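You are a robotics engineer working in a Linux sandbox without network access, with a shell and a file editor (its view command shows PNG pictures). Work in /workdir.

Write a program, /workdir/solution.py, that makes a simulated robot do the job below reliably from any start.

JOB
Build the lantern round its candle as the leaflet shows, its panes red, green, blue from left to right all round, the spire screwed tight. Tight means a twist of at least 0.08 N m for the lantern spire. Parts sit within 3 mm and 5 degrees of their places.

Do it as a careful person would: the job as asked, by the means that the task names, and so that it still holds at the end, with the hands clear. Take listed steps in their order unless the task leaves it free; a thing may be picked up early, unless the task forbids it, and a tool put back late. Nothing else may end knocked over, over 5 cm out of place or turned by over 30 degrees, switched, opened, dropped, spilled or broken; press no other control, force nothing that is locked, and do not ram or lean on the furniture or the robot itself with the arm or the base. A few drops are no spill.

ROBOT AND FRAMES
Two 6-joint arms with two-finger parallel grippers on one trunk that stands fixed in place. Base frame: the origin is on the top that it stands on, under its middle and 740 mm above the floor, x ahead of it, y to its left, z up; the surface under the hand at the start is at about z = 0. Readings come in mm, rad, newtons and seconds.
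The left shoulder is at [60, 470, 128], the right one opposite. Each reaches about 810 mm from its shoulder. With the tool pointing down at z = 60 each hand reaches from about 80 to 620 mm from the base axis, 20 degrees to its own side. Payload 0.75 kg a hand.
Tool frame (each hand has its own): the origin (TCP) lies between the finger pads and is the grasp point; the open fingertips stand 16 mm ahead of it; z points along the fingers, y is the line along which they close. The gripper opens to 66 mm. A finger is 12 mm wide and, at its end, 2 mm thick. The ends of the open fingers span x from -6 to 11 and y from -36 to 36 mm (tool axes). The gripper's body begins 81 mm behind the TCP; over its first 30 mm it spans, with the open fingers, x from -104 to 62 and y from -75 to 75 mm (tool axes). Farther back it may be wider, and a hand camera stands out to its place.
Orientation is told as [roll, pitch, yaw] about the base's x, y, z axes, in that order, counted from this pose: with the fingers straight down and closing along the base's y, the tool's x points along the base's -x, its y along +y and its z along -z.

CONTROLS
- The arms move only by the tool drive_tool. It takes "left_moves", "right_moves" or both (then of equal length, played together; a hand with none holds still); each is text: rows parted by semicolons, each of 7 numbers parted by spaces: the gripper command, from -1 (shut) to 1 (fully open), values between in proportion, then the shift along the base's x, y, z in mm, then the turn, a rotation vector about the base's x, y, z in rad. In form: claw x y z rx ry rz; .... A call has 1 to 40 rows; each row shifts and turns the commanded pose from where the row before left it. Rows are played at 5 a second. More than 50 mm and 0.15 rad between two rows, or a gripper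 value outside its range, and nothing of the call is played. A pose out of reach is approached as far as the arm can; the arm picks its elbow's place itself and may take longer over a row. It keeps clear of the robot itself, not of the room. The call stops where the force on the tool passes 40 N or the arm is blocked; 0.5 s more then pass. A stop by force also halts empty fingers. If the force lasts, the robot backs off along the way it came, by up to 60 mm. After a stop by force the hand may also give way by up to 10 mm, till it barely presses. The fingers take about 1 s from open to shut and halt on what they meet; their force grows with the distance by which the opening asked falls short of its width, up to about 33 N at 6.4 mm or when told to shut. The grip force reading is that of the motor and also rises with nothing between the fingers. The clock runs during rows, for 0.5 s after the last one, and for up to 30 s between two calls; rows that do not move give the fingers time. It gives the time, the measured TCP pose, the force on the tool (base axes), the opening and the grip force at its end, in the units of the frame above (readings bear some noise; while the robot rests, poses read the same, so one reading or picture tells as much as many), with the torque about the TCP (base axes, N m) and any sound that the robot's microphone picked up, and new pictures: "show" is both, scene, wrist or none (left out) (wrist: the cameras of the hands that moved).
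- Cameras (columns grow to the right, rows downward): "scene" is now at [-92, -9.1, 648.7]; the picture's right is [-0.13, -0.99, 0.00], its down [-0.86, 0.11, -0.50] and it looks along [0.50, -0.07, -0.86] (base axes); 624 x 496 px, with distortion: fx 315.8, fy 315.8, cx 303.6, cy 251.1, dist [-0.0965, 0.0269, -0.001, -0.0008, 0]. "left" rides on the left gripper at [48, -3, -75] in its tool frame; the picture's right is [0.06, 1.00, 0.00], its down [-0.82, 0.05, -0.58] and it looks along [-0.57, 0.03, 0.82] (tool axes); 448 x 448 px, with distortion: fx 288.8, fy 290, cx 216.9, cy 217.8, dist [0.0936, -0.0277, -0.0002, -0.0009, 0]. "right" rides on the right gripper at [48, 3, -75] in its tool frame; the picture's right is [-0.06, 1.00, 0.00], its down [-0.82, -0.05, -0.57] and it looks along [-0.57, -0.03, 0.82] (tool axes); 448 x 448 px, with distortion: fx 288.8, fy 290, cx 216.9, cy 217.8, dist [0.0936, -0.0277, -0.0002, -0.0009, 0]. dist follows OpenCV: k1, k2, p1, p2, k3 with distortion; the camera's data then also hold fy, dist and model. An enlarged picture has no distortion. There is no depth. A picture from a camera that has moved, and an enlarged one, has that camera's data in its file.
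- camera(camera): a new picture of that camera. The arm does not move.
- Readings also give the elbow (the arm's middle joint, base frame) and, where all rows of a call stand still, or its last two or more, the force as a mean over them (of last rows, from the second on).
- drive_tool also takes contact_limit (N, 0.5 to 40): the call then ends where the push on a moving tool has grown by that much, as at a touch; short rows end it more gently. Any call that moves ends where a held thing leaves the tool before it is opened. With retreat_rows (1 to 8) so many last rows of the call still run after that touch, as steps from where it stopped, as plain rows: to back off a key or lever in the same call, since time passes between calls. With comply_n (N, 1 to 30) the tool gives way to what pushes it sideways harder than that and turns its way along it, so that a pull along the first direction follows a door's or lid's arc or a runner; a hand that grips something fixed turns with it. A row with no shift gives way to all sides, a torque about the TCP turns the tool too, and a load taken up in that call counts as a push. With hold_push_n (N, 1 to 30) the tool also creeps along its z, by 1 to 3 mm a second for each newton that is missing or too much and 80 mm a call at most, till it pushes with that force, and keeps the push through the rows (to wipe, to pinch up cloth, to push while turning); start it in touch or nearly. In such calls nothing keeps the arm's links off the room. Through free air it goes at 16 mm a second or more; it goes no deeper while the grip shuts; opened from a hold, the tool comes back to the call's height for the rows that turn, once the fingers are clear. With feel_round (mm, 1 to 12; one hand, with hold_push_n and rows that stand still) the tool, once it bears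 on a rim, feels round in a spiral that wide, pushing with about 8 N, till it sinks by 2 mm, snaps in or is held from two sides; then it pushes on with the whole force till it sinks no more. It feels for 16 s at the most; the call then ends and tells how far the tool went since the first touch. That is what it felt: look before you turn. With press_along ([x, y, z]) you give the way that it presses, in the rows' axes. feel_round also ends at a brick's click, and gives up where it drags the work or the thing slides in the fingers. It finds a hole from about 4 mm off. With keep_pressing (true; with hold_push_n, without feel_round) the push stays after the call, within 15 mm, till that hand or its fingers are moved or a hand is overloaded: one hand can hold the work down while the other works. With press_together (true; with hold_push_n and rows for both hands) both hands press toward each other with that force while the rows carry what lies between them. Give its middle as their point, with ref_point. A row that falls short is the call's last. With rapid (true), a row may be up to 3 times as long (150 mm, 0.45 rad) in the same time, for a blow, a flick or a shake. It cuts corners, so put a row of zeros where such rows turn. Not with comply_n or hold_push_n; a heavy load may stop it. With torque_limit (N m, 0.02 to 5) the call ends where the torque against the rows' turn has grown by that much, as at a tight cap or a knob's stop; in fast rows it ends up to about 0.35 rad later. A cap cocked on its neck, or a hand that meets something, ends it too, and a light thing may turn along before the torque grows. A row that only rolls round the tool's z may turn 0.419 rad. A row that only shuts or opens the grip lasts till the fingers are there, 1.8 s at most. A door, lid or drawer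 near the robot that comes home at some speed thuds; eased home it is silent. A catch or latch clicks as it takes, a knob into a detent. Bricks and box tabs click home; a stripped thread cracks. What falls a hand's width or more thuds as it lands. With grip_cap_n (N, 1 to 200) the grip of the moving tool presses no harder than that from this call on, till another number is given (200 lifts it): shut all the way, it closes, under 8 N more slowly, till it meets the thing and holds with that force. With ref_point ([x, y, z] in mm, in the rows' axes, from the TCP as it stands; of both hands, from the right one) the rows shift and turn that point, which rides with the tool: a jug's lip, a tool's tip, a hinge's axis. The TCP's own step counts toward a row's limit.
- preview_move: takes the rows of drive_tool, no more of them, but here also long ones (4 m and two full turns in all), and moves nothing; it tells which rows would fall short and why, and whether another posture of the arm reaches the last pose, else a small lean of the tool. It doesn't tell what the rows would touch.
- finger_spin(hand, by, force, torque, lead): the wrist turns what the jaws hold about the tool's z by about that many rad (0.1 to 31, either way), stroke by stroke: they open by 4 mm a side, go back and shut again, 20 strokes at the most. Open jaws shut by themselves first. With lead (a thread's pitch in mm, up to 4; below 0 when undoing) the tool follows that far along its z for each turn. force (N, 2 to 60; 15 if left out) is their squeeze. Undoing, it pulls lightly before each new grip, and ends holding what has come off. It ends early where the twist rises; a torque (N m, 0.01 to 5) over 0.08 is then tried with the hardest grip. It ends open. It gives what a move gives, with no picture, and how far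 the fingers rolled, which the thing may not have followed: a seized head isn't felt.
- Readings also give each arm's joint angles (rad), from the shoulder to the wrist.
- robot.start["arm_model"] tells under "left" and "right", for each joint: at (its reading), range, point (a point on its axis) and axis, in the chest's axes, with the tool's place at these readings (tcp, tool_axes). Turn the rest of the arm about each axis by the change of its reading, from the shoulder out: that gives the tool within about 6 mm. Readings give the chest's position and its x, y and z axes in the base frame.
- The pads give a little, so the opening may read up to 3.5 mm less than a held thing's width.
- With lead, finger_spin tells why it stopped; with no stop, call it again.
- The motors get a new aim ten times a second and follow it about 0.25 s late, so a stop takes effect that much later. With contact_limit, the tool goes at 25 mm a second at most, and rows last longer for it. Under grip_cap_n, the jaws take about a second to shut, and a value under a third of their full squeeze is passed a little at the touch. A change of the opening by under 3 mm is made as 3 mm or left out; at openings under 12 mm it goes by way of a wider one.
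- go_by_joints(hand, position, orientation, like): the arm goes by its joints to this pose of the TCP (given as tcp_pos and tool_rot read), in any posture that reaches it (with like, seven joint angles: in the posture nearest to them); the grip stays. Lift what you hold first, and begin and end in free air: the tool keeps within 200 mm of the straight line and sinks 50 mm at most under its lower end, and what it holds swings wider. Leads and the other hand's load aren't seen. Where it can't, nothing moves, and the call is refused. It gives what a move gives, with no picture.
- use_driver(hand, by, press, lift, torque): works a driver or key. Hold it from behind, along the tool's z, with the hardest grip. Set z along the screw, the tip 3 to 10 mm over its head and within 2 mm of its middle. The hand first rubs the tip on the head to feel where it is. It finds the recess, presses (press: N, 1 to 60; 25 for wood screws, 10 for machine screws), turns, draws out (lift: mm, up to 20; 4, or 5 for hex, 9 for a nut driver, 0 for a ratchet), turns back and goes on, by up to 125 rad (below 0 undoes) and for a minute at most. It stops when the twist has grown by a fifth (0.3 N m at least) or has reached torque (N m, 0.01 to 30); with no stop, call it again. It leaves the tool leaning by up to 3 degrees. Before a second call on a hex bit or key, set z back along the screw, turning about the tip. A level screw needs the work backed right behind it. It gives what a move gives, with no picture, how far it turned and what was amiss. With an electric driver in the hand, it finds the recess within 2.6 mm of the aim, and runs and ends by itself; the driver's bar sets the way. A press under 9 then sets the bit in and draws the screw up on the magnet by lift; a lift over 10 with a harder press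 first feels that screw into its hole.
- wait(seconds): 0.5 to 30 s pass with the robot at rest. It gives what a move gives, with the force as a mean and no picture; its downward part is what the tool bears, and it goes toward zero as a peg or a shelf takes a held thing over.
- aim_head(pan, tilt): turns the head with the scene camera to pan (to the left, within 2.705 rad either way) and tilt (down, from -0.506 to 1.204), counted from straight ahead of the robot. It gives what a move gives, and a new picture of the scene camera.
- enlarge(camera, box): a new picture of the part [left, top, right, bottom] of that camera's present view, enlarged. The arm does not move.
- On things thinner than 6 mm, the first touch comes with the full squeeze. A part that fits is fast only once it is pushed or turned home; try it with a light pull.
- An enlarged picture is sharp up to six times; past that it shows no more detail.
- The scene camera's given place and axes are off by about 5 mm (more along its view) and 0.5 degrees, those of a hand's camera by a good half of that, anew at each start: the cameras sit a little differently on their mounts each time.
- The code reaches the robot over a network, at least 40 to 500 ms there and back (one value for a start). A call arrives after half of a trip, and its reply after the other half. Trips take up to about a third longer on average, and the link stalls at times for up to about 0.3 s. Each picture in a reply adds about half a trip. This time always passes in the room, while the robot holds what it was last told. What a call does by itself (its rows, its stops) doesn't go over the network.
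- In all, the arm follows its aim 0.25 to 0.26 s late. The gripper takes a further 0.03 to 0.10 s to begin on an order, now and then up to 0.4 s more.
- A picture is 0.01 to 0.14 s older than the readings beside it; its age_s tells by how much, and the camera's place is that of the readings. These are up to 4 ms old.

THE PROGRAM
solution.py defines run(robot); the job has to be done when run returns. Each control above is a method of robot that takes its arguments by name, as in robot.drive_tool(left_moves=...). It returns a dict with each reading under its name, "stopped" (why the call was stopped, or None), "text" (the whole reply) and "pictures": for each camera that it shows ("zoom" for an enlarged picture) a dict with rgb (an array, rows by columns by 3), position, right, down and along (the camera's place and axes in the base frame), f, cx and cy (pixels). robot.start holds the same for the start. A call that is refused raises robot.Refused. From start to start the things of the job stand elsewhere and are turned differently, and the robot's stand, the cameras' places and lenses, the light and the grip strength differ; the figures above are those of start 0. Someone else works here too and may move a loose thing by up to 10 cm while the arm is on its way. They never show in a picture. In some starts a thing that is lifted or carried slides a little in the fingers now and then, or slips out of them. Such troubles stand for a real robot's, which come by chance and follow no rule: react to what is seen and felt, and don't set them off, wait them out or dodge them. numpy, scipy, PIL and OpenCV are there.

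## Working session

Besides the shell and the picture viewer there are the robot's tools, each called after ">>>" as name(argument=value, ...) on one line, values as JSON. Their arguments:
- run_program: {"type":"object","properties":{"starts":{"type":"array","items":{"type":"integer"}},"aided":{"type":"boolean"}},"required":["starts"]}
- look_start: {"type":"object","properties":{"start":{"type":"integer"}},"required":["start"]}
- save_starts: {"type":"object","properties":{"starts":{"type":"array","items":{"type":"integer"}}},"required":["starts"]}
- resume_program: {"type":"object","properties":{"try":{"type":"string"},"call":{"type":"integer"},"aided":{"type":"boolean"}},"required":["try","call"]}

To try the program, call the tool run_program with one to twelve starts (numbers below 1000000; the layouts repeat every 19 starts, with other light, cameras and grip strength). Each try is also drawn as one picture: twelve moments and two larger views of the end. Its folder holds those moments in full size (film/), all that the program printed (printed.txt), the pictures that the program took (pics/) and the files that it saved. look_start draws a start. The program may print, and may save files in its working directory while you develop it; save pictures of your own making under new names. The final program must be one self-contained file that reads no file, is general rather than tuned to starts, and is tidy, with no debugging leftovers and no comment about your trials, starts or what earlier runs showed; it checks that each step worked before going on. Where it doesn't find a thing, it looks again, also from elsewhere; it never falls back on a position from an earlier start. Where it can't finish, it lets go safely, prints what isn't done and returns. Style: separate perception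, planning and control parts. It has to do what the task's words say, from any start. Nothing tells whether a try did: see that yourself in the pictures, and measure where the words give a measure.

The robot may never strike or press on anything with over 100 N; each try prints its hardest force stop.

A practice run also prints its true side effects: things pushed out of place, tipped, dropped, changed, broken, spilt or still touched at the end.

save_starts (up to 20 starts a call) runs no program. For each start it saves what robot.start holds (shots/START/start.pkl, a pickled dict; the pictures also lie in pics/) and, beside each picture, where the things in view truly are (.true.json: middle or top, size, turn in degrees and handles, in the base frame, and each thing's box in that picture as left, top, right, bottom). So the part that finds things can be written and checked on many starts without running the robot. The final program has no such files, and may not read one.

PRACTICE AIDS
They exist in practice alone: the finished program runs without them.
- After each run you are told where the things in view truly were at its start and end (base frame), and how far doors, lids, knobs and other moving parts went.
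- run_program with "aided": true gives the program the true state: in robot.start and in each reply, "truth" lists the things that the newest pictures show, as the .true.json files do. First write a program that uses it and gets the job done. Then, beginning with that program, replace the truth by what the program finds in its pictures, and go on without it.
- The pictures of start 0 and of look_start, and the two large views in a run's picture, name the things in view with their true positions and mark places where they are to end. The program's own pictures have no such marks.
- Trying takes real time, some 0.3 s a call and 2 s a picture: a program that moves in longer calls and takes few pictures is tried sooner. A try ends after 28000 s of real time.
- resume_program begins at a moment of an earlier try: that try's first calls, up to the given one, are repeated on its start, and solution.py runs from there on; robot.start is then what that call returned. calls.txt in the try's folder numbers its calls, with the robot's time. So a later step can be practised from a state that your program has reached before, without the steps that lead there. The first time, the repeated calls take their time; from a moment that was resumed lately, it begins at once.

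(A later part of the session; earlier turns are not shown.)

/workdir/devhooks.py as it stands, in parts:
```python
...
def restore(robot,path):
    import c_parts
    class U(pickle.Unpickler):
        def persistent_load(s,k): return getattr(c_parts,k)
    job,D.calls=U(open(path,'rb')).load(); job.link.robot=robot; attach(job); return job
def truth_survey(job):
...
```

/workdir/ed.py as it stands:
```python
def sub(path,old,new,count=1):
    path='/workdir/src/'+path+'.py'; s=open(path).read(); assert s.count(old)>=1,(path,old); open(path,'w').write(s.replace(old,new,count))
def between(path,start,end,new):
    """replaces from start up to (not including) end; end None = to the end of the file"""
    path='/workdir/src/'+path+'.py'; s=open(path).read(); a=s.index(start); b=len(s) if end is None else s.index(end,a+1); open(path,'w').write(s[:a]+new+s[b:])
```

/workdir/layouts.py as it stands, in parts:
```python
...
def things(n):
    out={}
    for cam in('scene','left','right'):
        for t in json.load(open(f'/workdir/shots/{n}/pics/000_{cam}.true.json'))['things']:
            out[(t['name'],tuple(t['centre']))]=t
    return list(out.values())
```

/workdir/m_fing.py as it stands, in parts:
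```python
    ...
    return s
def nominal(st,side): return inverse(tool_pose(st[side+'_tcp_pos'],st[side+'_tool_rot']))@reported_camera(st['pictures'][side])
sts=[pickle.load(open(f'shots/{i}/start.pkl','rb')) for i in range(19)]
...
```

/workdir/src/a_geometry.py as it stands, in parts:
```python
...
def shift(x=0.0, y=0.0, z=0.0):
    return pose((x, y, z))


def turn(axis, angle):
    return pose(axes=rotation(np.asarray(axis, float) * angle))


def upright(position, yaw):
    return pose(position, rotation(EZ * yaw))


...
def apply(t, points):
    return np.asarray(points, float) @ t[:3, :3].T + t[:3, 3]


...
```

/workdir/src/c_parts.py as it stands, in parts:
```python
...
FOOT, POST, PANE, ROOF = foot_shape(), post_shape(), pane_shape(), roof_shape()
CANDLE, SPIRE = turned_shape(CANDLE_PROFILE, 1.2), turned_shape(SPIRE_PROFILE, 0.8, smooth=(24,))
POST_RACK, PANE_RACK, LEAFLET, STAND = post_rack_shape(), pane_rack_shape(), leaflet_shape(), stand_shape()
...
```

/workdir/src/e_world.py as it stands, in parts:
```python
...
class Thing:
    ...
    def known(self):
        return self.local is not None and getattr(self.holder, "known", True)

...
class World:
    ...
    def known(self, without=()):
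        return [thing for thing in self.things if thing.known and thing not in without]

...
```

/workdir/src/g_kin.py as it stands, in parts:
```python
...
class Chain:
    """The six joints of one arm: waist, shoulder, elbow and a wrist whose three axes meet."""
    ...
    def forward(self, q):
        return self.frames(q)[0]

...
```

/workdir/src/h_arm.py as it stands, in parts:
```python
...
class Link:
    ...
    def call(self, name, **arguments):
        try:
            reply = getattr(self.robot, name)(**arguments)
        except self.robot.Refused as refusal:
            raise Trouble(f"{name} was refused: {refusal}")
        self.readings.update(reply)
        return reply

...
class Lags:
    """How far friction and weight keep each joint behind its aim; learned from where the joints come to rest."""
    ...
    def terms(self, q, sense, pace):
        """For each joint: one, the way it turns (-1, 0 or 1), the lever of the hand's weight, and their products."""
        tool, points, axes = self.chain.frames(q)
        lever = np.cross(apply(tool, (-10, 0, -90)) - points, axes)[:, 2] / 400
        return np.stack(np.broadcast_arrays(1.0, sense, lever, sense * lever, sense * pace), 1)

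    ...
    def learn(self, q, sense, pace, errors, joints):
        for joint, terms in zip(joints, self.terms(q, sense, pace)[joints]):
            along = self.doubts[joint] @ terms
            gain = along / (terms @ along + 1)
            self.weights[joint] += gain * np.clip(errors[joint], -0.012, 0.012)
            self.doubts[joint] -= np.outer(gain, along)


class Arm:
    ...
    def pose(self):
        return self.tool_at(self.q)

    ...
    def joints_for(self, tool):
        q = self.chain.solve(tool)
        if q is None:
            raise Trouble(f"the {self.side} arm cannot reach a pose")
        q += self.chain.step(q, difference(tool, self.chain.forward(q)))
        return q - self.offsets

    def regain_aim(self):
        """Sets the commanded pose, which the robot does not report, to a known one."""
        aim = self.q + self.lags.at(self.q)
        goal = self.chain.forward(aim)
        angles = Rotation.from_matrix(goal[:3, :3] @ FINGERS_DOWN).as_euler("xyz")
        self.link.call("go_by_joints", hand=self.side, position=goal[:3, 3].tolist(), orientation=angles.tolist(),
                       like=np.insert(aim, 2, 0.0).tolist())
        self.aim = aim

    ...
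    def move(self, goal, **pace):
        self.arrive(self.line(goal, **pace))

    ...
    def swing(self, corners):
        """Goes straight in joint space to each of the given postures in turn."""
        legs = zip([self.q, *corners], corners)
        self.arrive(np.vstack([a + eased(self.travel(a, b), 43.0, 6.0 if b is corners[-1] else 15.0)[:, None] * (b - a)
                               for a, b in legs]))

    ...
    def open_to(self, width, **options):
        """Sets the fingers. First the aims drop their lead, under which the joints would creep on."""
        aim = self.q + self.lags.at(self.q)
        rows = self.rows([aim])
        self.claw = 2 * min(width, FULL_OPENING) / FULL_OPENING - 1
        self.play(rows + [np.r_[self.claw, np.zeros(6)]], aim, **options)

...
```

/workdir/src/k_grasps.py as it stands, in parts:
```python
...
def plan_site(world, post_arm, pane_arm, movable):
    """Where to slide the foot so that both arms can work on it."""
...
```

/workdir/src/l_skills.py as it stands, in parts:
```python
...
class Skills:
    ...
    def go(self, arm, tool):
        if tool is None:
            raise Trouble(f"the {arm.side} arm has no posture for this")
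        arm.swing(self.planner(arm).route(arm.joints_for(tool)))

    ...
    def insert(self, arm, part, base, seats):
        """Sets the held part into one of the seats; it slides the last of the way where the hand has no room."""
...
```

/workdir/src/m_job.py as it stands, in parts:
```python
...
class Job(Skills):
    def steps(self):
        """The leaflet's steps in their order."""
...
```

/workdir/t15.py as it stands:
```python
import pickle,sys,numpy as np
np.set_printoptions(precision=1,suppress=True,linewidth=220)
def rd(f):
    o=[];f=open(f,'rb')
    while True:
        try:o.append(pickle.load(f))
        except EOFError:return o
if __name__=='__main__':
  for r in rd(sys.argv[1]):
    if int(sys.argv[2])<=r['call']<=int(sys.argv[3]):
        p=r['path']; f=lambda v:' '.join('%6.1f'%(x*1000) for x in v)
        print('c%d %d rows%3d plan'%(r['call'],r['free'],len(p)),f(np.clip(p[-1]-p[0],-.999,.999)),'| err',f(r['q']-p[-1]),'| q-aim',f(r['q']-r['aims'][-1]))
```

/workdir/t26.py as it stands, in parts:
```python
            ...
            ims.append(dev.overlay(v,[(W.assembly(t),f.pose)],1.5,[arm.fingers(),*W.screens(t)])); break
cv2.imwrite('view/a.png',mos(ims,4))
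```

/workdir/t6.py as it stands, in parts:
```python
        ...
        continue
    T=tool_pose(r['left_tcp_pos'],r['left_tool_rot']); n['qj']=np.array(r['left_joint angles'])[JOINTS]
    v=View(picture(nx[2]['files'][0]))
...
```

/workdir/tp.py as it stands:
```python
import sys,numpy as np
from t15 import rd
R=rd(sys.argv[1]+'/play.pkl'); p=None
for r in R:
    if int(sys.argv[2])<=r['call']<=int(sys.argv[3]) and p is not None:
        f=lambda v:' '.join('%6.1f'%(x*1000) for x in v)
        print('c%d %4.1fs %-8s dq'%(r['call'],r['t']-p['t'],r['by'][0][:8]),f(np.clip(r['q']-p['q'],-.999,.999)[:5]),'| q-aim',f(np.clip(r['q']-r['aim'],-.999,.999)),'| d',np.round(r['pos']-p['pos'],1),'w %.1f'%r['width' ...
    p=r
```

```bash
cd /workdir && python t15.py runs/036_start27/lag.pkl 299 328
```

```text
c299 1 rows  5 plan    3.9  -72.0    3.3   -1.4   -1.8    1.1 | err   -0.4   -1.9   -0.4   -0.2   -0.4   -1.2 | q-aim   -1.8   39.2    3.1    0.7    2.6    1.1
c300 1 rows  7 plan    0.4   76.2  -36.2    0.2   32.7    1.2 | err   -0.0   -0.6    2.4   -0.6   -1.6   -1.8 | q-aim    0.7    0.8   14.2   -0.5   -4.1   -0.3
c301 1 rows  2 plan    0.0   -0.5    5.9    0.6   -5.7    1.8 | err    0.1    1.4   -7.6   -0.6    6.4   -1.7 | q-aim    0.8   23.2   -4.4   -0.5    9.3   -0.2
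c302 1 rows  3 plan   -0.1   -2.4   15.8    0.6  -13.6    1.7 | err    0.1    1.7  -10.2    1.6    9.0   -0.6 | q-aim    0.8   43.5   -7.6    1.7   12.1    0.9
c303 1 rows  7 plan   -0.1   -6.4   57.4   -1.6  -51.5    0.6 | err   -0.6    3.8   -8.5    1.9    8.2   -4.0 | q-aim    0.1   45.6   -6.8    2.8   11.9   -1.8
c304 1 rows  5 plan    0.6  -71.3  -18.6   -1.9   16.5    4.0 | err   -1.0    2.7   -3.3    1.2    3.7   -4.3 | q-aim   -0.2   43.6    8.6    2.1    1.4   -2.8
c305 1 rows  7 plan    1.0   71.6  -33.2   -1.2   28.6    4.3 | err    0.4   -0.6    0.3   -2.6   -1.9   -3.7 | q-aim    1.1    0.8   12.0   -2.5   -4.3   -2.1
c306 1 rows  3 plan   -0.4   -0.5    8.0    2.6   -5.4    3.7 | err   -0.4   -0.6   -2.5   -0.6    0.0   -5.4 | q-aim    0.3   21.2   -0.2   -1.5    3.5   -3.9
c307 1 rows  3 plan    0.4   -0.4   10.7    0.6   -7.2    5.4 | err   -0.4    1.0   -6.2   -0.7    2.1   -5.7 | q-aim    0.3   22.8   -4.2   -0.6    5.6   -4.2
c308 1 rows  6 plan    0.4   -5.7   53.4    0.7  -44.6    5.6 | err   -0.9    0.3   -2.8    1.3    3.2   -5.5 | q-aim   -0.2   42.3   -2.0    1.3    7.3   -4.0
c309 1 rows  5 plan    0.9  -67.8  -24.3   -1.3   21.4    5.6 | err   -1.5    2.6   -2.5    0.6    0.2   -5.1 | q-aim   -0.8   43.7    9.6    1.6   -2.2   -3.7
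c310 1 rows  7 plan    1.5   71.7  -34.1   -0.6   32.1    5.1 | err   -0.0   -0.6    2.5   -0.6   -1.7   -0.8 | q-aim   -1.3    0.8   14.2   -0.5   -4.2    0.7
c311 1 rows  2 plan    0.0   -0.5    5.8    0.6   -5.6    0.8 | err   -0.0    0.5   -5.5   -0.1    4.5   -2.7 | q-aim    0.7   22.4   -3.5    0.0    8.1   -0.5
c312 1 rows  3 plan    0.0   -1.5   13.7    0.1  -11.7    2.7 | err   -0.1    1.1   -8.1    0.7    6.9   -1.0 | q-aim    0.7   43.2   -6.5    0.8   10.7    0.5
c313 1 rows  6 plan    0.1   -5.9   55.3   -0.8  -49.4    0.9 | err   -0.1    2.1   -4.8    1.0    5.5   -3.8 | q-aim    0.6   44.2   -4.4    1.1   10.0   -1.5
c314 1 rows  5 plan    0.1  -69.6  -22.3   -1.0   19.1    3.8 | err   -1.5    3.5   -5.5    2.0    5.6   -3.6 | q-aim   -0.8   44.7    6.6    2.0    3.2   -2.2
c315 1 rows  7 plan    1.5   70.8  -31.1   -2.0   26.7    3.6 | err   -1.1   -0.1    3.5    1.6   -2.8   -2.6 | q-aim   -2.4    1.3   15.0    2.6   -5.2   -1.1
c316 1 rows  2 plan    1.1   -1.0    4.8   -1.6   -4.4    2.6 | err   -0.8    1.3   -6.0   -0.1    4.3   -3.5 | q-aim   -0.0   23.2   -4.4    0.9    8.2   -2.0
c317 1 rows  3 plan    0.8   -2.3   14.2    0.1  -11.5    3.5 | err   -0.3    0.4   -9.5   -2.9    9.2   -3.6 | q-aim    0.5   42.7   -8.4   -2.8   13.4   -2.2
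c318 1 rows  7 plan    0.3   -5.2   56.7    2.9  -51.7    3.6 | err   -0.5   -4.4    5.8    0.1   -6.3   -4.6 | q-aim    0.2   37.8    6.1   -0.7   -1.8   -3.2
c320 1 rows 13 plan -711.0 -641.7  718.6   -1.3  -71.8 -999.0 | err    1.5   -1.2    0.7   -3.0    0.8    2.2 | q-aim    5.2   24.0   -1.5   -2.0    4.7    7.2
c321 1 rows 13 plan  710.0  650.5 -754.1    4.1  103.1  999.0 | err   -0.5   -1.5    0.7   -3.1    0.9   -3.4 | q-aim   -2.9   -0.6   16.0   -3.9   -1.6   -4.0
c322 1 rows  4 plan    0.5   -1.0   26.4    3.1  -25.5    3.4 | err   -0.3    1.9   -1.0   -1.8    2.3   -2.5 | q-aim    0.4   23.7   -0.5   -2.6    6.7   -1.1
c323 1 rows 13 plan -711.1 -648.7  727.3    0.6  -81.6 -999.0 | err   -3.1   -1.6    0.1    0.5    1.0   -1.4 | q-aim    0.8   23.6   -2.2    0.6    5.0    3.9
c324 1 rows 13 plan  714.5  650.9 -753.6    0.7  103.0  999.0 | err   -0.8   -0.3   -0.6   -1.9   -0.7   -1.6 | q-aim   -3.2    0.5   14.7   -1.9   -3.2   -2.4
c325 1 rows  4 plan    0.8   -2.2   27.7    1.9  -23.9    1.5 | err   -0.8    0.4   -2.0    0.2    3.8   -2.6 | q-aim   -0.1   42.4   -1.7   -0.7    8.2   -1.2
c326 1 rows 13 plan -710.7 -647.2  728.3   -1.4  -83.1 -999.0 | err    4.6    0.3   -1.0   -4.4    0.8    5.4 | q-aim    8.3   25.5   -3.3   -3.4    5.0   10.6
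c327 1 rows 13 plan  706.8  649.0 -752.5    5.6  103.1  999.0 | err   -2.8    0.9   -1.7   -0.3    0.3   -3.3 | q-aim   -5.2    1.7   13.6   -1.1   -2.2   -4.4
c328 1 rows  4 plan    2.8   -3.4   28.8    0.3  -24.9    3.3 | err    0.7   -2.2   -3.0   -3.7    2.3   -1.4 | q-aim   -0.7   39.8   -2.8   -3.7    6.9   -0.1
```

```bash
cd /workdir && cat > solution.py <<'E'
import sys; sys.path[:0]=['/workdir','/workdir/src']
from m_job import *
def run(robot):
    job=restore(robot,'/workdir/runs/033_start27/ck/15.pkl')
    arm=job.arms[1]
    P=pose((300,-100,230),FINGERS_DOWN)
    job.go(arm,P)
    for name,w,step in (('plain',0,(0,0,-0.3)),('wiggle',0.04,(0,0,-0.3)),('plain x',0,(-0.3,0,0)),('wiggle x',0.04,(-0.3,0,0))):
        arm.move(shift(z=12)@P); arm.move(shift(z=4)@P,fastest=3,slowest=2); arm.open_to(40)
        q0=arm.q; p0=arm.pose[:3,3]; Q=[];Z=[]
        for k in range(26):
            m='%f %f %f %f 0 0 %f'%(arm.claw,*step,w)+';%f 0 0 0 0 0 %f'%(arm.claw,-w)
            job.link.call('drive_tool',right_moves=m)
            Q.append((arm.q-q0)*1000); Z.append(arm.pose[:3,3]-p0)
        arm.aim=None
        Q=np.array(Q);Z=np.array(Z)
        log(name)
        for j in (0,1,2,4): log('  j%d'%j,' '.join('%.0f'%v for v in Q[:,j]))
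        for j in (0,2): log('  '+'xyz'[j],' '.join('%.1f'%v for v in Z[:,j]))
E
```

```text
(no output)
```

>>> resume_program(try="033_start27", call=296)

```text
start 27: the program ran to its end; ended at 725 s after 120 calls; force stops 0; side effects: none; picture: runs/037_start27/film.png
truly, at the start (base frame, mm): lantern foot middle [229.0, -106.0, 17.0], turned 112.0 degrees; candle stub middle [209.0, 39.0, 30.0], turned 158.0 degrees; lantern post middle [283.0, 164.0, 66.0], turned 35.0 degrees; lantern post middle [317.0, 115.0, 66.0], turned 35.0 degrees; lantern post middle [352.0, 66.0, 66.0], turned 35.0 degrees; lantern post middle [332.0, 199.0, 66.0], turned 35.0 degrees; lantern post middle [366.0, 150.0, 66.0], turned 35.0 degrees; lantern post middle [401.0, 101.0, 66.0], turned 35.0 degrees; red pane middle [210.0, -432.0, 57.0], turned -72.0 degrees; green pane middle [302.0, -489.0, 57.0], turned -72.0 degrees; blue pane middle [186.0, -354.0, 57.0], turned -72.0 degrees; red pane middle [252.0, -333.0, 57.0], turned -72.0 degrees; green pane middle [235.0, -511.0, 57.0], turned -72.0 degrees; blue pane middle [277.0, -411.0, 57.0], turned -72.0 degrees; lantern roof middle [504.0, -311.0, 40.0], turned 40.0 degrees; lantern spire middle [163.0, 88.0, 14.0], turned 93.0 degrees
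truly, at the end (base frame, mm): lantern foot middle [183.0, -28.0, 17.0], turned 114.0 degrees; lantern post middle [127.0, -51.0, 73.0], turned 84.0 degrees; lantern post middle [176.0, -87.0, 73.0], turned 24.0 degrees; lantern post middle [134.0, 8.0, 73.0], turned 24.0 degrees; red pane middle [151.0, -69.0, 80.0], turned -36.0 degrees; blue pane middle [131.0, -22.0, 80.0], turned 83.0 degrees; lantern roof middle [183.0, -28.0, 160.0], turned 54.0 degrees; lantern spire middle [79.0, -165.0, 21.0], turned 56.0 degrees; post block middle [342.0, 133.0, 13.0], turned -55.0 degrees; leaflet middle [553.0, 35.0, 133.0], turned -90.0 degrees; pane block middle [241.0, -423.0, 14.0], turned -73.0 degrees
```

```bash
cd /workdir && cut -c12-200 runs/037_start27/log.txt
```

```text
 plain
   j0 0 -0 -0 -0 -0 -1 -1 -1 -1 -1 -2 -2 -2 -1 -2 -2 -3 -2 -2 -2 -2 -2 -3 -2 -3 -3
   j1 -0 -1 -1 -1 -1 -1 -1 -2 -2 -2 -2 -0 -0 -1 -0 -1 -1 -2 -1 -1 -1 -1 -1 -1 -1 -1
   j2 -1 -0 -2 -2 -2 -1 -1 0 0 1 1 3 4 6 5 8 7 9 13 13 14 14 15 15 16 20
   j4 1 -1 0 0 0 0 -0 -1 -1 -1 -1 -5 -5 -7 -7 -9 -7 -10 -13 -13 -14 -14 -15 -16 -17 -20
   x 0.0 0.1 0.2 0.2 0.2 0.2 0.2 0.2 0.2 0.3 0.4 0.7 0.7 0.7 0.7 0.8 0.8 0.8 0.9 0.9 0.9 0.9 1.0 1.1 1.1 1.1
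   z 0.4 0.6 0.9 0.9 0.9 0.9 0.8 0.7 0.6 0.5 0.4 -0.9 -1.1 -1.3 -1.4 -1.7 -1.8 -2.0 -3.3 -3.3 -3.5 -3.6 -3.8 -4.1 -4.3 -5.2
 wiggle
   j0 -0 -1 -1 -1 -1 -1 -1 -1 -1 -1 -1 -1 -1 -2 -1 -2 -2 -1 -1 -1 -0 -1 -0 -1 -0 -1
   j1 -0 0 0 1 1 -1 1 -0 -1 -0 0 -0 -0 -0 -1 -1 -2 -1 -2 -1 -1 -2 -2 -2 -2 -2
   j2 -0 -5 -5 -2 -1 1 -2 1 2 6 6 7 7 12 12 14 14 13 15 14 17 19 19 22 23 22
   j4 2 5 6 1 0 -2 1 -2 -2 -8 -7 -9 -9 -11 -12 -12 -14 -13 -14 -14 -17 -19 -18 -22 -23 -21
   x -0.4 -0.5 -0.6 0.4 0.1 -0.1 -0.4 -0.3 -0.5 -0.0 0.2 -0.0 -0.0 0.4 0.2 -0.0 0.7 0.4 0.1 -0.0 0.2 -0.1 -0.3 0.5 0.1 0.2
   z 0.3 1.2 1.3 0.2 0.1 0.1 0.2 -0.2 -0.5 -1.7 -1.7 -1.9 -1.9 -3.3 -3.3 -3.5 -3.5 -3.5 -3.6 -3.8 -4.5 -4.6 -4.6 -5.8 -5.8 -5.7
 plain x
   j0 -0 -0 -0 -0 1 1 1 1 1 2 2 2 3 3 3 4 5 6 7 7 7 8 9 9 9 10
   j1 0 -0 -0 -1 -2 -2 -3 -3 -3 -3 -4 -4 -4 -5 -5 -6 -5 -6 -5 -5 -6 -5 -8 -8 -9 -9
   j2 -1 -2 -2 -1 1 1 1 2 2 2 3 3 3 6 6 8 7 8 8 9 9 7 17 17 18 17
   j4 1 2 2 1 1 1 1 1 1 1 1 1 1 0 0 -0 -0 -1 1 1 1 2 -2 -2 -3 -2
   x -0.0 0.0 -0.0 -0.1 -0.5 -0.6 -0.7 -0.8 -0.9 -1.1 -1.4 -1.5 -1.6 -2.0 -2.1 -2.5 -2.6 -3.0 -3.7 -3.9 -4.0 -4.2 -5.1 -5.2 -5.4 -5.8
   z 0.3 0.5 0.5 0.5 0.6 0.6 0.7 0.7 0.8 0.9 0.9 0.9 1.0 0.2 0.2 0.1 0.0 0.0 -0.3 -0.3 -0.3 -0.1 -1.4 -1.4 -1.5 -1.1
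 wiggle x
   j0 -0 1 0 -0 -0 -0 0 0 0 1 3 3 3 3 6 6 6 8 7 9 9 10 9 9 11 12
   j1 -1 -1 -1 0 -0 0 0 -0 -1 -1 -3 -2 -1 -2 -2 -3 -4 -5 -4 -3 -4 -4 -6 -6 -6 -6
   j2 -0 -2 -3 -5 -5 -6 -6 -5 -4 -5 0 -1 5 7 8 9 11 11 14 13 14 13 16 14 16 16
   j4 -2 1 1 3 2 4 4 4 3 4 1 2 -2 -4 -6 -4 -6 -7 -7 -6 -8 -7 -8 -6 -8 -7
   x -0.0 -0.4 -0.3 0.6 0.5 0.3 0.1 -0.1 -0.4 -0.5 -0.9 -1.2 -1.3 -1.6 -2.1 -2.8 -3.1 -3.3 -3.9 -4.1 -4.4 -4.1 -4.6 -4.9 -5.2 -5.5
   z 0.3 1.0 1.3 1.4 1.5 1.6 1.7 1.7 1.6 1.6 1.1 1.0 -1.0 -1.0 -1.6 -1.4 -1.4 -1.3 -2.4 -2.4 -2.2 -2.1 -1.9 -1.8 -2.4 -2.3
```

```bash
cd /workdir && cat > t27.py <<'E'
import sys,glob,pickle; sys.path[:0]=['/workdir','/workdir/src']
from t15 import rd
from h_arm import *
start=pickle.load(open('shots/0/start.pkl','rb'))
CH={s:Chain(start,s) for s in('left','right')}
data=[]
for d in sorted(glob.glob('runs/03[23]_start*')):
  R=rd(d+'/lag.pkl')
  for side in CH:
    L=Lags(CH[side]); seq=[]
    for r in R:
        if r['side']!=side or not r['free']: continue
        path=r['path']; sense=r['sense']; q=r['q']; steps=np.diff(path,axis=0)
        pace=np.minimum(np.abs(steps[-3:].sum(0))/0.1,1.0)
        turned=np.minimum(path[-1]*sense,q*sense)-(path[-7:]*sense).min(0)>0.004
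        seq.append((L.terms(path[-1],sense,pace),r['aims'][-1]-q,turned,len(path),path[-1],sense,bool(r['load'])))
    data.append((d,side,seq))
def run(prior,noise,local,scale=0.25):
    E=[[] for _ in range(6)]
    for d,side,seq in data:
        W=np.c_[Lags.USUAL,np.zeros((6,2))]; P=np.tile(np.diag([*prior,*local]),(6,1,1)); last=None
        for T,obs,turned,n,q,sense,load in seq:
            T=np.c_[T,np.ones(6),T[:,1]]
            keep=0 if last is None else np.exp(-np.abs(q-last)[:5].max()/scale); last=q
            A=np.diag([1]*5+[keep]*2)
            W=W@A; P=A@P@A+np.diag([noise,noise,0,0,0,local[0]*(1-keep**2),local[1]*(1-keep**2)])
            for j in np.flatnonzero(turned):
                e=obs[j]-W[j]@T[j]
                if n<=10 and load: E[j].append(e)
                a=P[j]@T[j]; g=a/(T[j]@a+1); W[j]+=g*np.clip(e,-.012,.012); P[j]-=np.outer(g,a)
    return np.array([np.sqrt(np.mean(np.square(e)))*1000 for e in E]),[len(e) for e in E]
if __name__=='__main__':
  print(run([.1]*5,0,(0,0)))
  for prior in (.1,.5):
    for noise in (0,.003,.02):
      for local in ((0,0),(.3,.1),(1,.3)):
        print(prior,noise,local,np.round(run([prior]*5,noise,local)[0],2))
E
python t27.py
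```

```text
(array([ 2.07,  8.3 , 17.02,  2.85,  9.63,  4.  ]), [48, 388, 398, 109, 433, 125])
0.1 0 (0, 0) [ 2.07  8.3  17.02  2.85  9.63  4.  ]
0.1 0 (0.3, 0.1) [ 2.11  6.49 12.6   2.77  7.2   4.01]
0.1 0 (1, 0.3) [2.19 5.65 9.8  2.75 6.24 4.09]
0.1 0.003 (0, 0) [1.92 4.   6.41 2.83 4.88 3.95]
0.1 0.003 (0.3, 0.1) [1.97 4.04 6.3  2.75 4.82 3.96]
0.1 0.003 (1, 0.3) [2.06 4.19 6.3  2.73 4.88 4.03]
0.1 0.02 (0, 0) [2.11 3.65 5.84 2.91 4.55 4.08]
0.1 0.02 (0.3, 0.1) [2.12 3.66 5.71 2.82 4.48 4.03]
0.1 0.02 (1, 0.3) [2.14 3.74 5.66 2.74 4.49 4.02]
0.5 0 (0, 0) [ 2.07  7.57 16.59  2.94  9.31  4.  ]
0.5 0 (0.3, 0.1) [ 2.1   6.03 12.07  2.83  6.96  3.97]
0.5 0 (1, 0.3) [2.16 5.3  9.36 2.75 6.01 3.99]
0.5 0.003 (0, 0) [1.94 3.92 6.44 2.93 4.88 4.  ]
0.5 0.003 (0.3, 0.1) [1.99 3.96 6.32 2.83 4.81 3.97]
0.5 0.003 (1, 0.3) [2.08 4.09 6.3  2.75 4.85 3.99]
0.5 0.02 (0, 0) [2.1  3.61 5.87 2.99 4.56 4.14]
0.5 0.02 (0.3, 0.1) [2.11 3.62 5.75 2.89 4.49 4.08]
0.5 0.02 (1, 0.3) [2.14 3.69 5.69 2.79 4.49 4.04]
```

```bash
cd /workdir && cat > t28.py <<'E'
import sys; from t15 import rd
import numpy as np
for d,side in (('033_start29','left'),('033_start29','right'),('033_start27','right')):
    R=[r for r in rd(f'runs/{d}/lag.pkl') if r['side']==side]
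    G=[int(l.split()[0]) for l in open(f'runs/{d}/calls.txt') if 'go_by' in l]
    out=[]
    for r in R:
        path=r['path']; s=r['sense']; q=r['q']
        turned=np.minimum(path[-1]*s,q*s)-(path[-7:]*s).min(0)>0.004
        if r['free'] and turned[2] and s[2]>0: out.append('%d:%.0f'%(r['call'],(q-r['aims'][-1])[2]*1000))
    print(d,side,'gobyjoints',G[:30]); print(' '.join(out[:150]))
E
python t28.py
```

```text
033_start29 left gobyjoints [1, 3]
25:-4 33:-6 36:-3 44:6 50:7 52:-6 58:5 65:-3 67:-2 73:-2 80:2 82:-11 88:13 95:-0 97:-4 103:4 105:-3 112:3 114:-1 129:5 131:-5 137:3 141:-0 148:6 150:6 158:-4 166:-2 168:-4 175:-1 298:1 300:-7 311:-4 320:-13 329:-11 330:-11 331:-12 340:-21 341:-25 342:-26 351:-10 352:-9 353:-10 362:-3 364:-8 374:-22 375:-24 376:-26 386:-21 388:-26 399:-27 400:-24 413:-18 414:-15 415:-18 426:-28 428:-33 431:-38 437:-24 440:-28 442:-29 452:-28 454:-37 456:-32 467:-39 470:-33 479:-25 481:-27 492:-28 494:-39 496:-41 497:-40 507:-47 508:-36 511:-31 520:-35 522:-51 524:-48 525:-39 534:-28 536:-34 539:-37 548:-33 550:-35 553:-32 562:-30 564:-50 567:-42 576:-33 578:-46 581:-51 591:-37 592:-37 594:-36 595:-31 604:-37 605:-40 606:-46 609:-43 618:-40 619:-40 620:-40 629:-39 631:-46 633:-42 634:-44 643:-33 645:-37 657:-46 658:-43 660:-36 661:-33 667:-38 670:-40 672:-48 682:-32 684:-32 695:-38 696:-44 697:-41 699:-41 710:-46 711:-51 713:-57 714:-48 723:-45 724:-45 725:-46 727:-45 734:-42 738:-54 739:-52 742:-46 751:-46 752:-51 753:-61 755:-54 756:-51 766:-52 767:-47 769:-56 770:-43 776:-52 780:-60 781:-58 783:-48 790:-59 793:-43 795:-52 797:-45 807:-47
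033_start29 right gobyjoints [1, 3]
180:1 186:-6 188:-0 194:1 201:-6 203:-2 210:3 217:2 219:-2 226:-14 233:-1 235:-3 241:16 248:8 250:-1 256:12 263:2 265:-8 271:-3 278:-1 280:-8 283:-4 285:-1 297:-6
033_start27 right gobyjoints [1, 3, 360, 367]
58:0 66:1 72:5 182:2 184:0 197:-2 199:4 206:5 213:0 215:1 228:1 230:5 244:6 251:-2 253:2 259:6 266:-4 268:-4 283:-1 288:3 290:-2 297:2 299:-3 305:-1 322:-3 329:-2 336:-3 343:-5 350:-6 357:-11 365:1 374:-3
```

```bash
cd /workdir
python - <<'E'
from ed import *
sub('h_arm','''        """Goes straight in joint space to each of the given postures in turn."""
''','''        """Goes straight in joint space to each of the given postures in turn."""
        self.regain_aim()
''')
sub('h_arm','''        """Sets the commanded pose, which the robot does not report, to a known one."""''','''        """Sets the commanded pose, which is not reported and strays over many rows, to a known one."""''')
sub('h_arm','''            along = self.doubts[joint] @ terms
''','''            self.doubts[joint] += np.diag([0.003, 0.003, 0, 0, 0])
            along = self.doubts[joint] @ terms
''')
E
cat layouts.py | head -60; ls shots/12 shots/12/pics 2>/dev/null
```

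```text
"""dev: truth of the saved starts"""
import json,glob,numpy as np
def things(n):
    out={}
    for cam in('scene','left','right'):
        for t in json.load(open(f'/workdir/shots/{n}/pics/000_{cam}.true.json'))['things']:
            out[(t['name'],tuple(t['centre']))]=t
    return list(out.values())
shots/12:
pics
start.pkl

shots/12/pics:
000_left.json
000_left.png
000_left.true.json
000_right.json
000_right.png
000_right.true.json
000_scene.json
000_scene.png
000_scene.true.json
```

```bash
cd /workdir && cat > t29.py <<'E'
"""top views of all layouts"""
import sys,json; sys.path[:0]=['/workdir','/workdir/src']
from layouts import things
from c_parts import *
import cv2
ims=[]
for n in range(19):
    im=np.full((330,330,3),255,np.uint8); S=0.3
    px=lambda p:np.int32(np.c_[165-np.atleast_2d(p)[:,1]*S*0.85,270-np.atleast_2d(p)[:,0]*S*0.85*1.0])
    for t in things(n):
        nm=t['name']; c=t['centre']; P=upright((c[0],c[1],0),t['yaw']*DEG)
        if 'pane block' in nm: sh=PANE_RACK
        elif 'post block' in nm: sh=POST_RACK; P=P@turn(EZ,np.pi/2)
        elif 'foot' in nm: sh=FOOT; P=P@turn(EZ,np.pi/2)
        elif 'roof' in nm: sh=ROOF; P=P@turn(EZ,np.pi/2)
        elif 'candle' in nm: sh=CANDLE
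        elif 'spire' in nm: sh=SPIRE; P=P@turn(EZ,np.pi)@turn(EY,np.pi/2)@shift(z=-21)
        elif 'leaflet' in nm: sh=LEAFLET; P=P@turn(EZ,np.pi/2)@shift(-47)
        else: continue
        cv2.polylines(im,[cv2.convexHull(px(apply(P,sh.corners)))],True,(0,0,200) if 'spire' in nm else (0,150,0) if 'candle' in nm else (0,0,0),1)
    for c,r in(((0,0,0),62),((60,470,0),110),((60,-470,0),110),((60,470,0),505),((60,-470,0),470)): cv2.circle(im,tuple(px(np.array(c))[0].tolist()),int(r*S*.85),(200,160,120),1)
    cv2.putText(im,str(n),(5,20),0,.7,(0,0,0),2); ims.append(im[60:300])
ims.append(ims[0]*0+255)
cv2.imwrite('view/a.png',np.vstack([np.hstack(ims[k:k+4]) for k in range(0,20,4)]))
E
python t29.py
```

```text
(no output)
```

View /workdir/view/a.png

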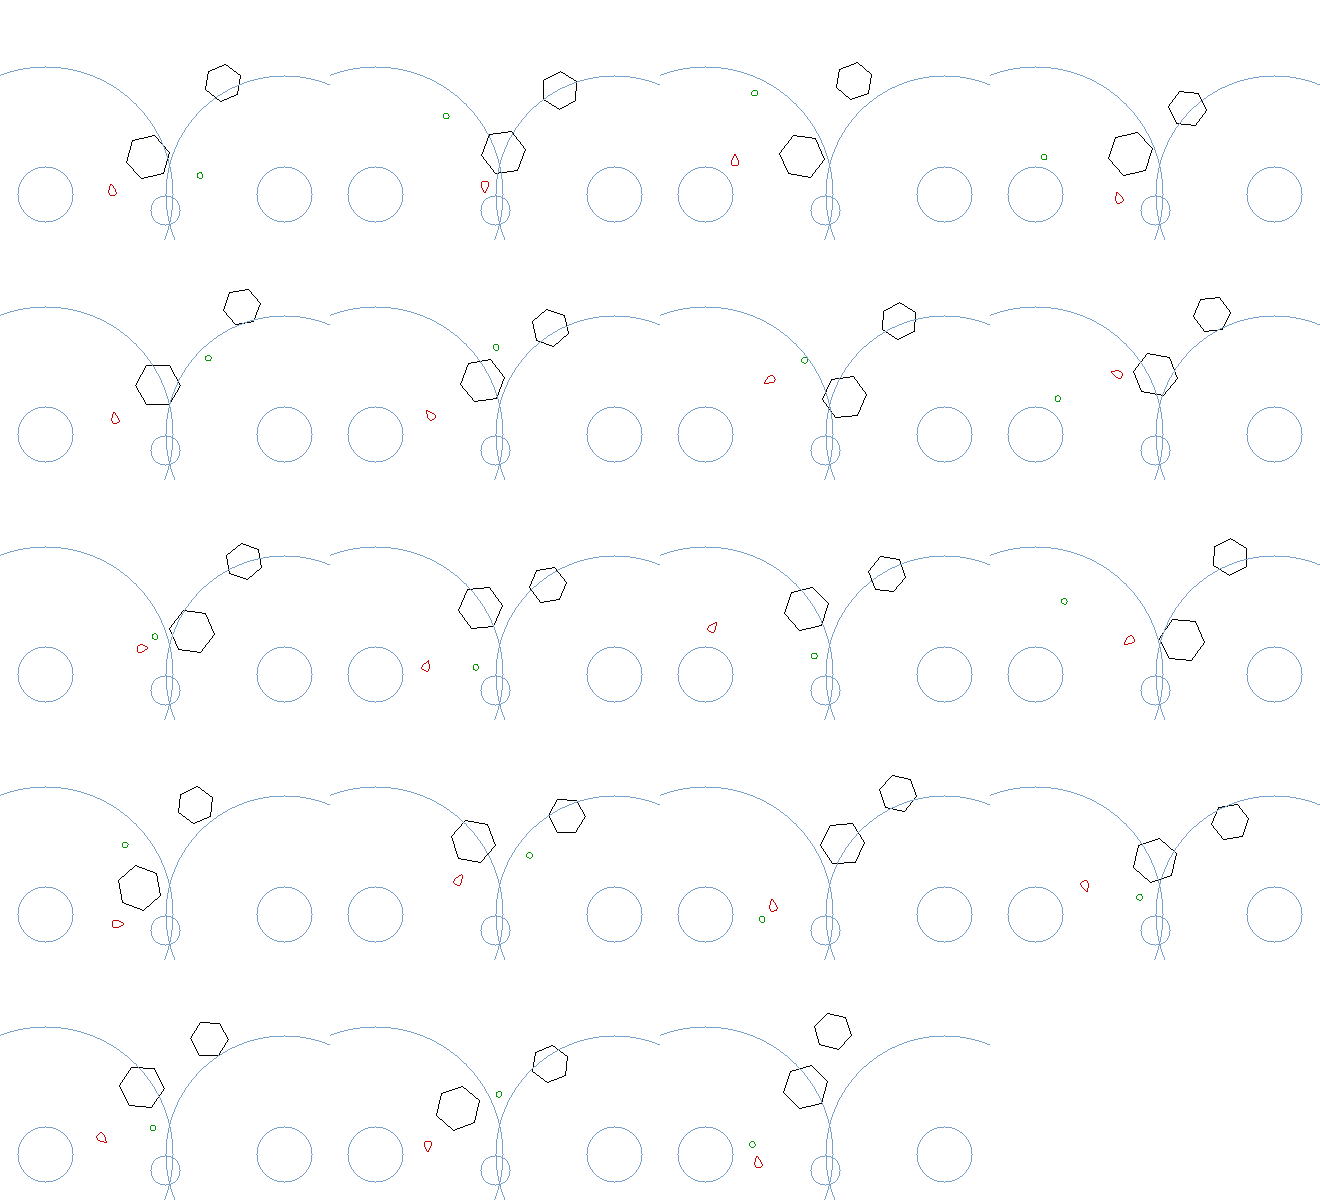

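```bash
cd /workdir && cat > sim.py <<'E'
"""dev: a Job with the true layout and no robot, for planning tests"""
import sys,pickle; sys.path[:0]=['/workdir','/workdir/src']
from layouts import things
from m_job import *
import devhooks, m_job, l_skills
class R:
    class Refused(Exception): pass
def job_for(n):
    r=R(); r.start=pickle.load(open(f'/workdir/shots/{n}/start.pkl','rb')); r.start['truth']=things(n)
    job=Job(r); truth_survey(job)
    for arm in job.arms: set_tool(arm,pose(arm.chain.shoulder+(200,0,170),FINGERS_DOWN))
    return job
def set_tool(arm,tool):
    q=arm.joints_for(tool); T=arm.chain.forward(q); rd=arm.link.readings; s=arm.side
    rd[s+'_joint angles']=np.insert(q,2,0); rd[s+'_tcp_pos']=T[:3,3]; rd[s+'_tool_rot']=Rotation.from_matrix(T[:3,:3]@FINGERS_DOWN).as_euler('xyz')
def top(job,title='',extra=()):
    im=np.full((300,440,3),255,np.uint8); S=0.42
    px=lambda p:np.int32(np.c_[220-np.atleast_2d(p)[:,1]*S,275-np.atleast_2d(p)[:,0]*S])
    for sh,P,col in [(t.shape,t.pose,(0,0,200) if t.name=='spire' else (0,150,0) if t.name=='candle' else (0,0,0)) for t in job.world.known()]+[(s,P,(255,0,200)) for s,P in extra]:
        cv2.polylines(im,[cv2.convexHull(px(apply(P,sh.corners)))],True,col,1)
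    for c,r in(((0,0,0),62),((60,470,0),110),((60,-470,0),110),((60,470,0),505),((60,-470,0),470)): cv2.circle(im,tuple(px(np.array(c))[0].tolist()),int(r*S),(200,160,120),1)
    cv2.putText(im,str(title),(5,20),0,.6,(0,0,0),2); return im
def mosaic(ims,cols=3):
    while len(ims)%cols: ims.append(ims[0]*0+255)
    cv2.imwrite('/workdir/view/a.png',np.vstack([np.hstack(ims[k:k+cols]) for k in range(0,len(ims),cols)]))
E
python - <<'E'
from sim import *
ims=[]
for n in range(19):
    job=job_for(n); W=job.world
    site=plan_site(W,*job.arms,[W.candle,W.spire])
    d=[np.linalg.norm((site[:3,3]-a.chain.shoulder)[:2]) for a in job.arms]
    print(n,site[:2,3],np.round(d))
    if d[1]>470: ims.append(top(job,n,[(FOOT,site)]))
mosaic(ims)
E
```

```text
0 [165. -20.] [501. 462.]
1 [185. -25.] [510. 462.]
2 [165.  50.] [433. 531.]
3 [165. -20.] [501. 462.]
4 [185. -25.] [511. 462.]
5 [260. -30.] [539. 483.]
6 [180. -25.] [510. 461.]
7 [185. -25.] [511. 462.]
8 [180. -25.] [509. 461.]
9 [165.  20.] [462. 501.]
10 [165.  15.] [467. 496.]
11 [175. -25.] [508. 460.]
12 [165.  50.] [433. 530.]
13 [185. -25.] [511. 462.]
14 [185. -25.] [511. 462.]
15 [185. -25.] [511. 462.]
16 [180. -25.] [509. 461.]
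17 [165.  10.] [472. 491.]
18 [165.  -5.] [486. 477.]
```

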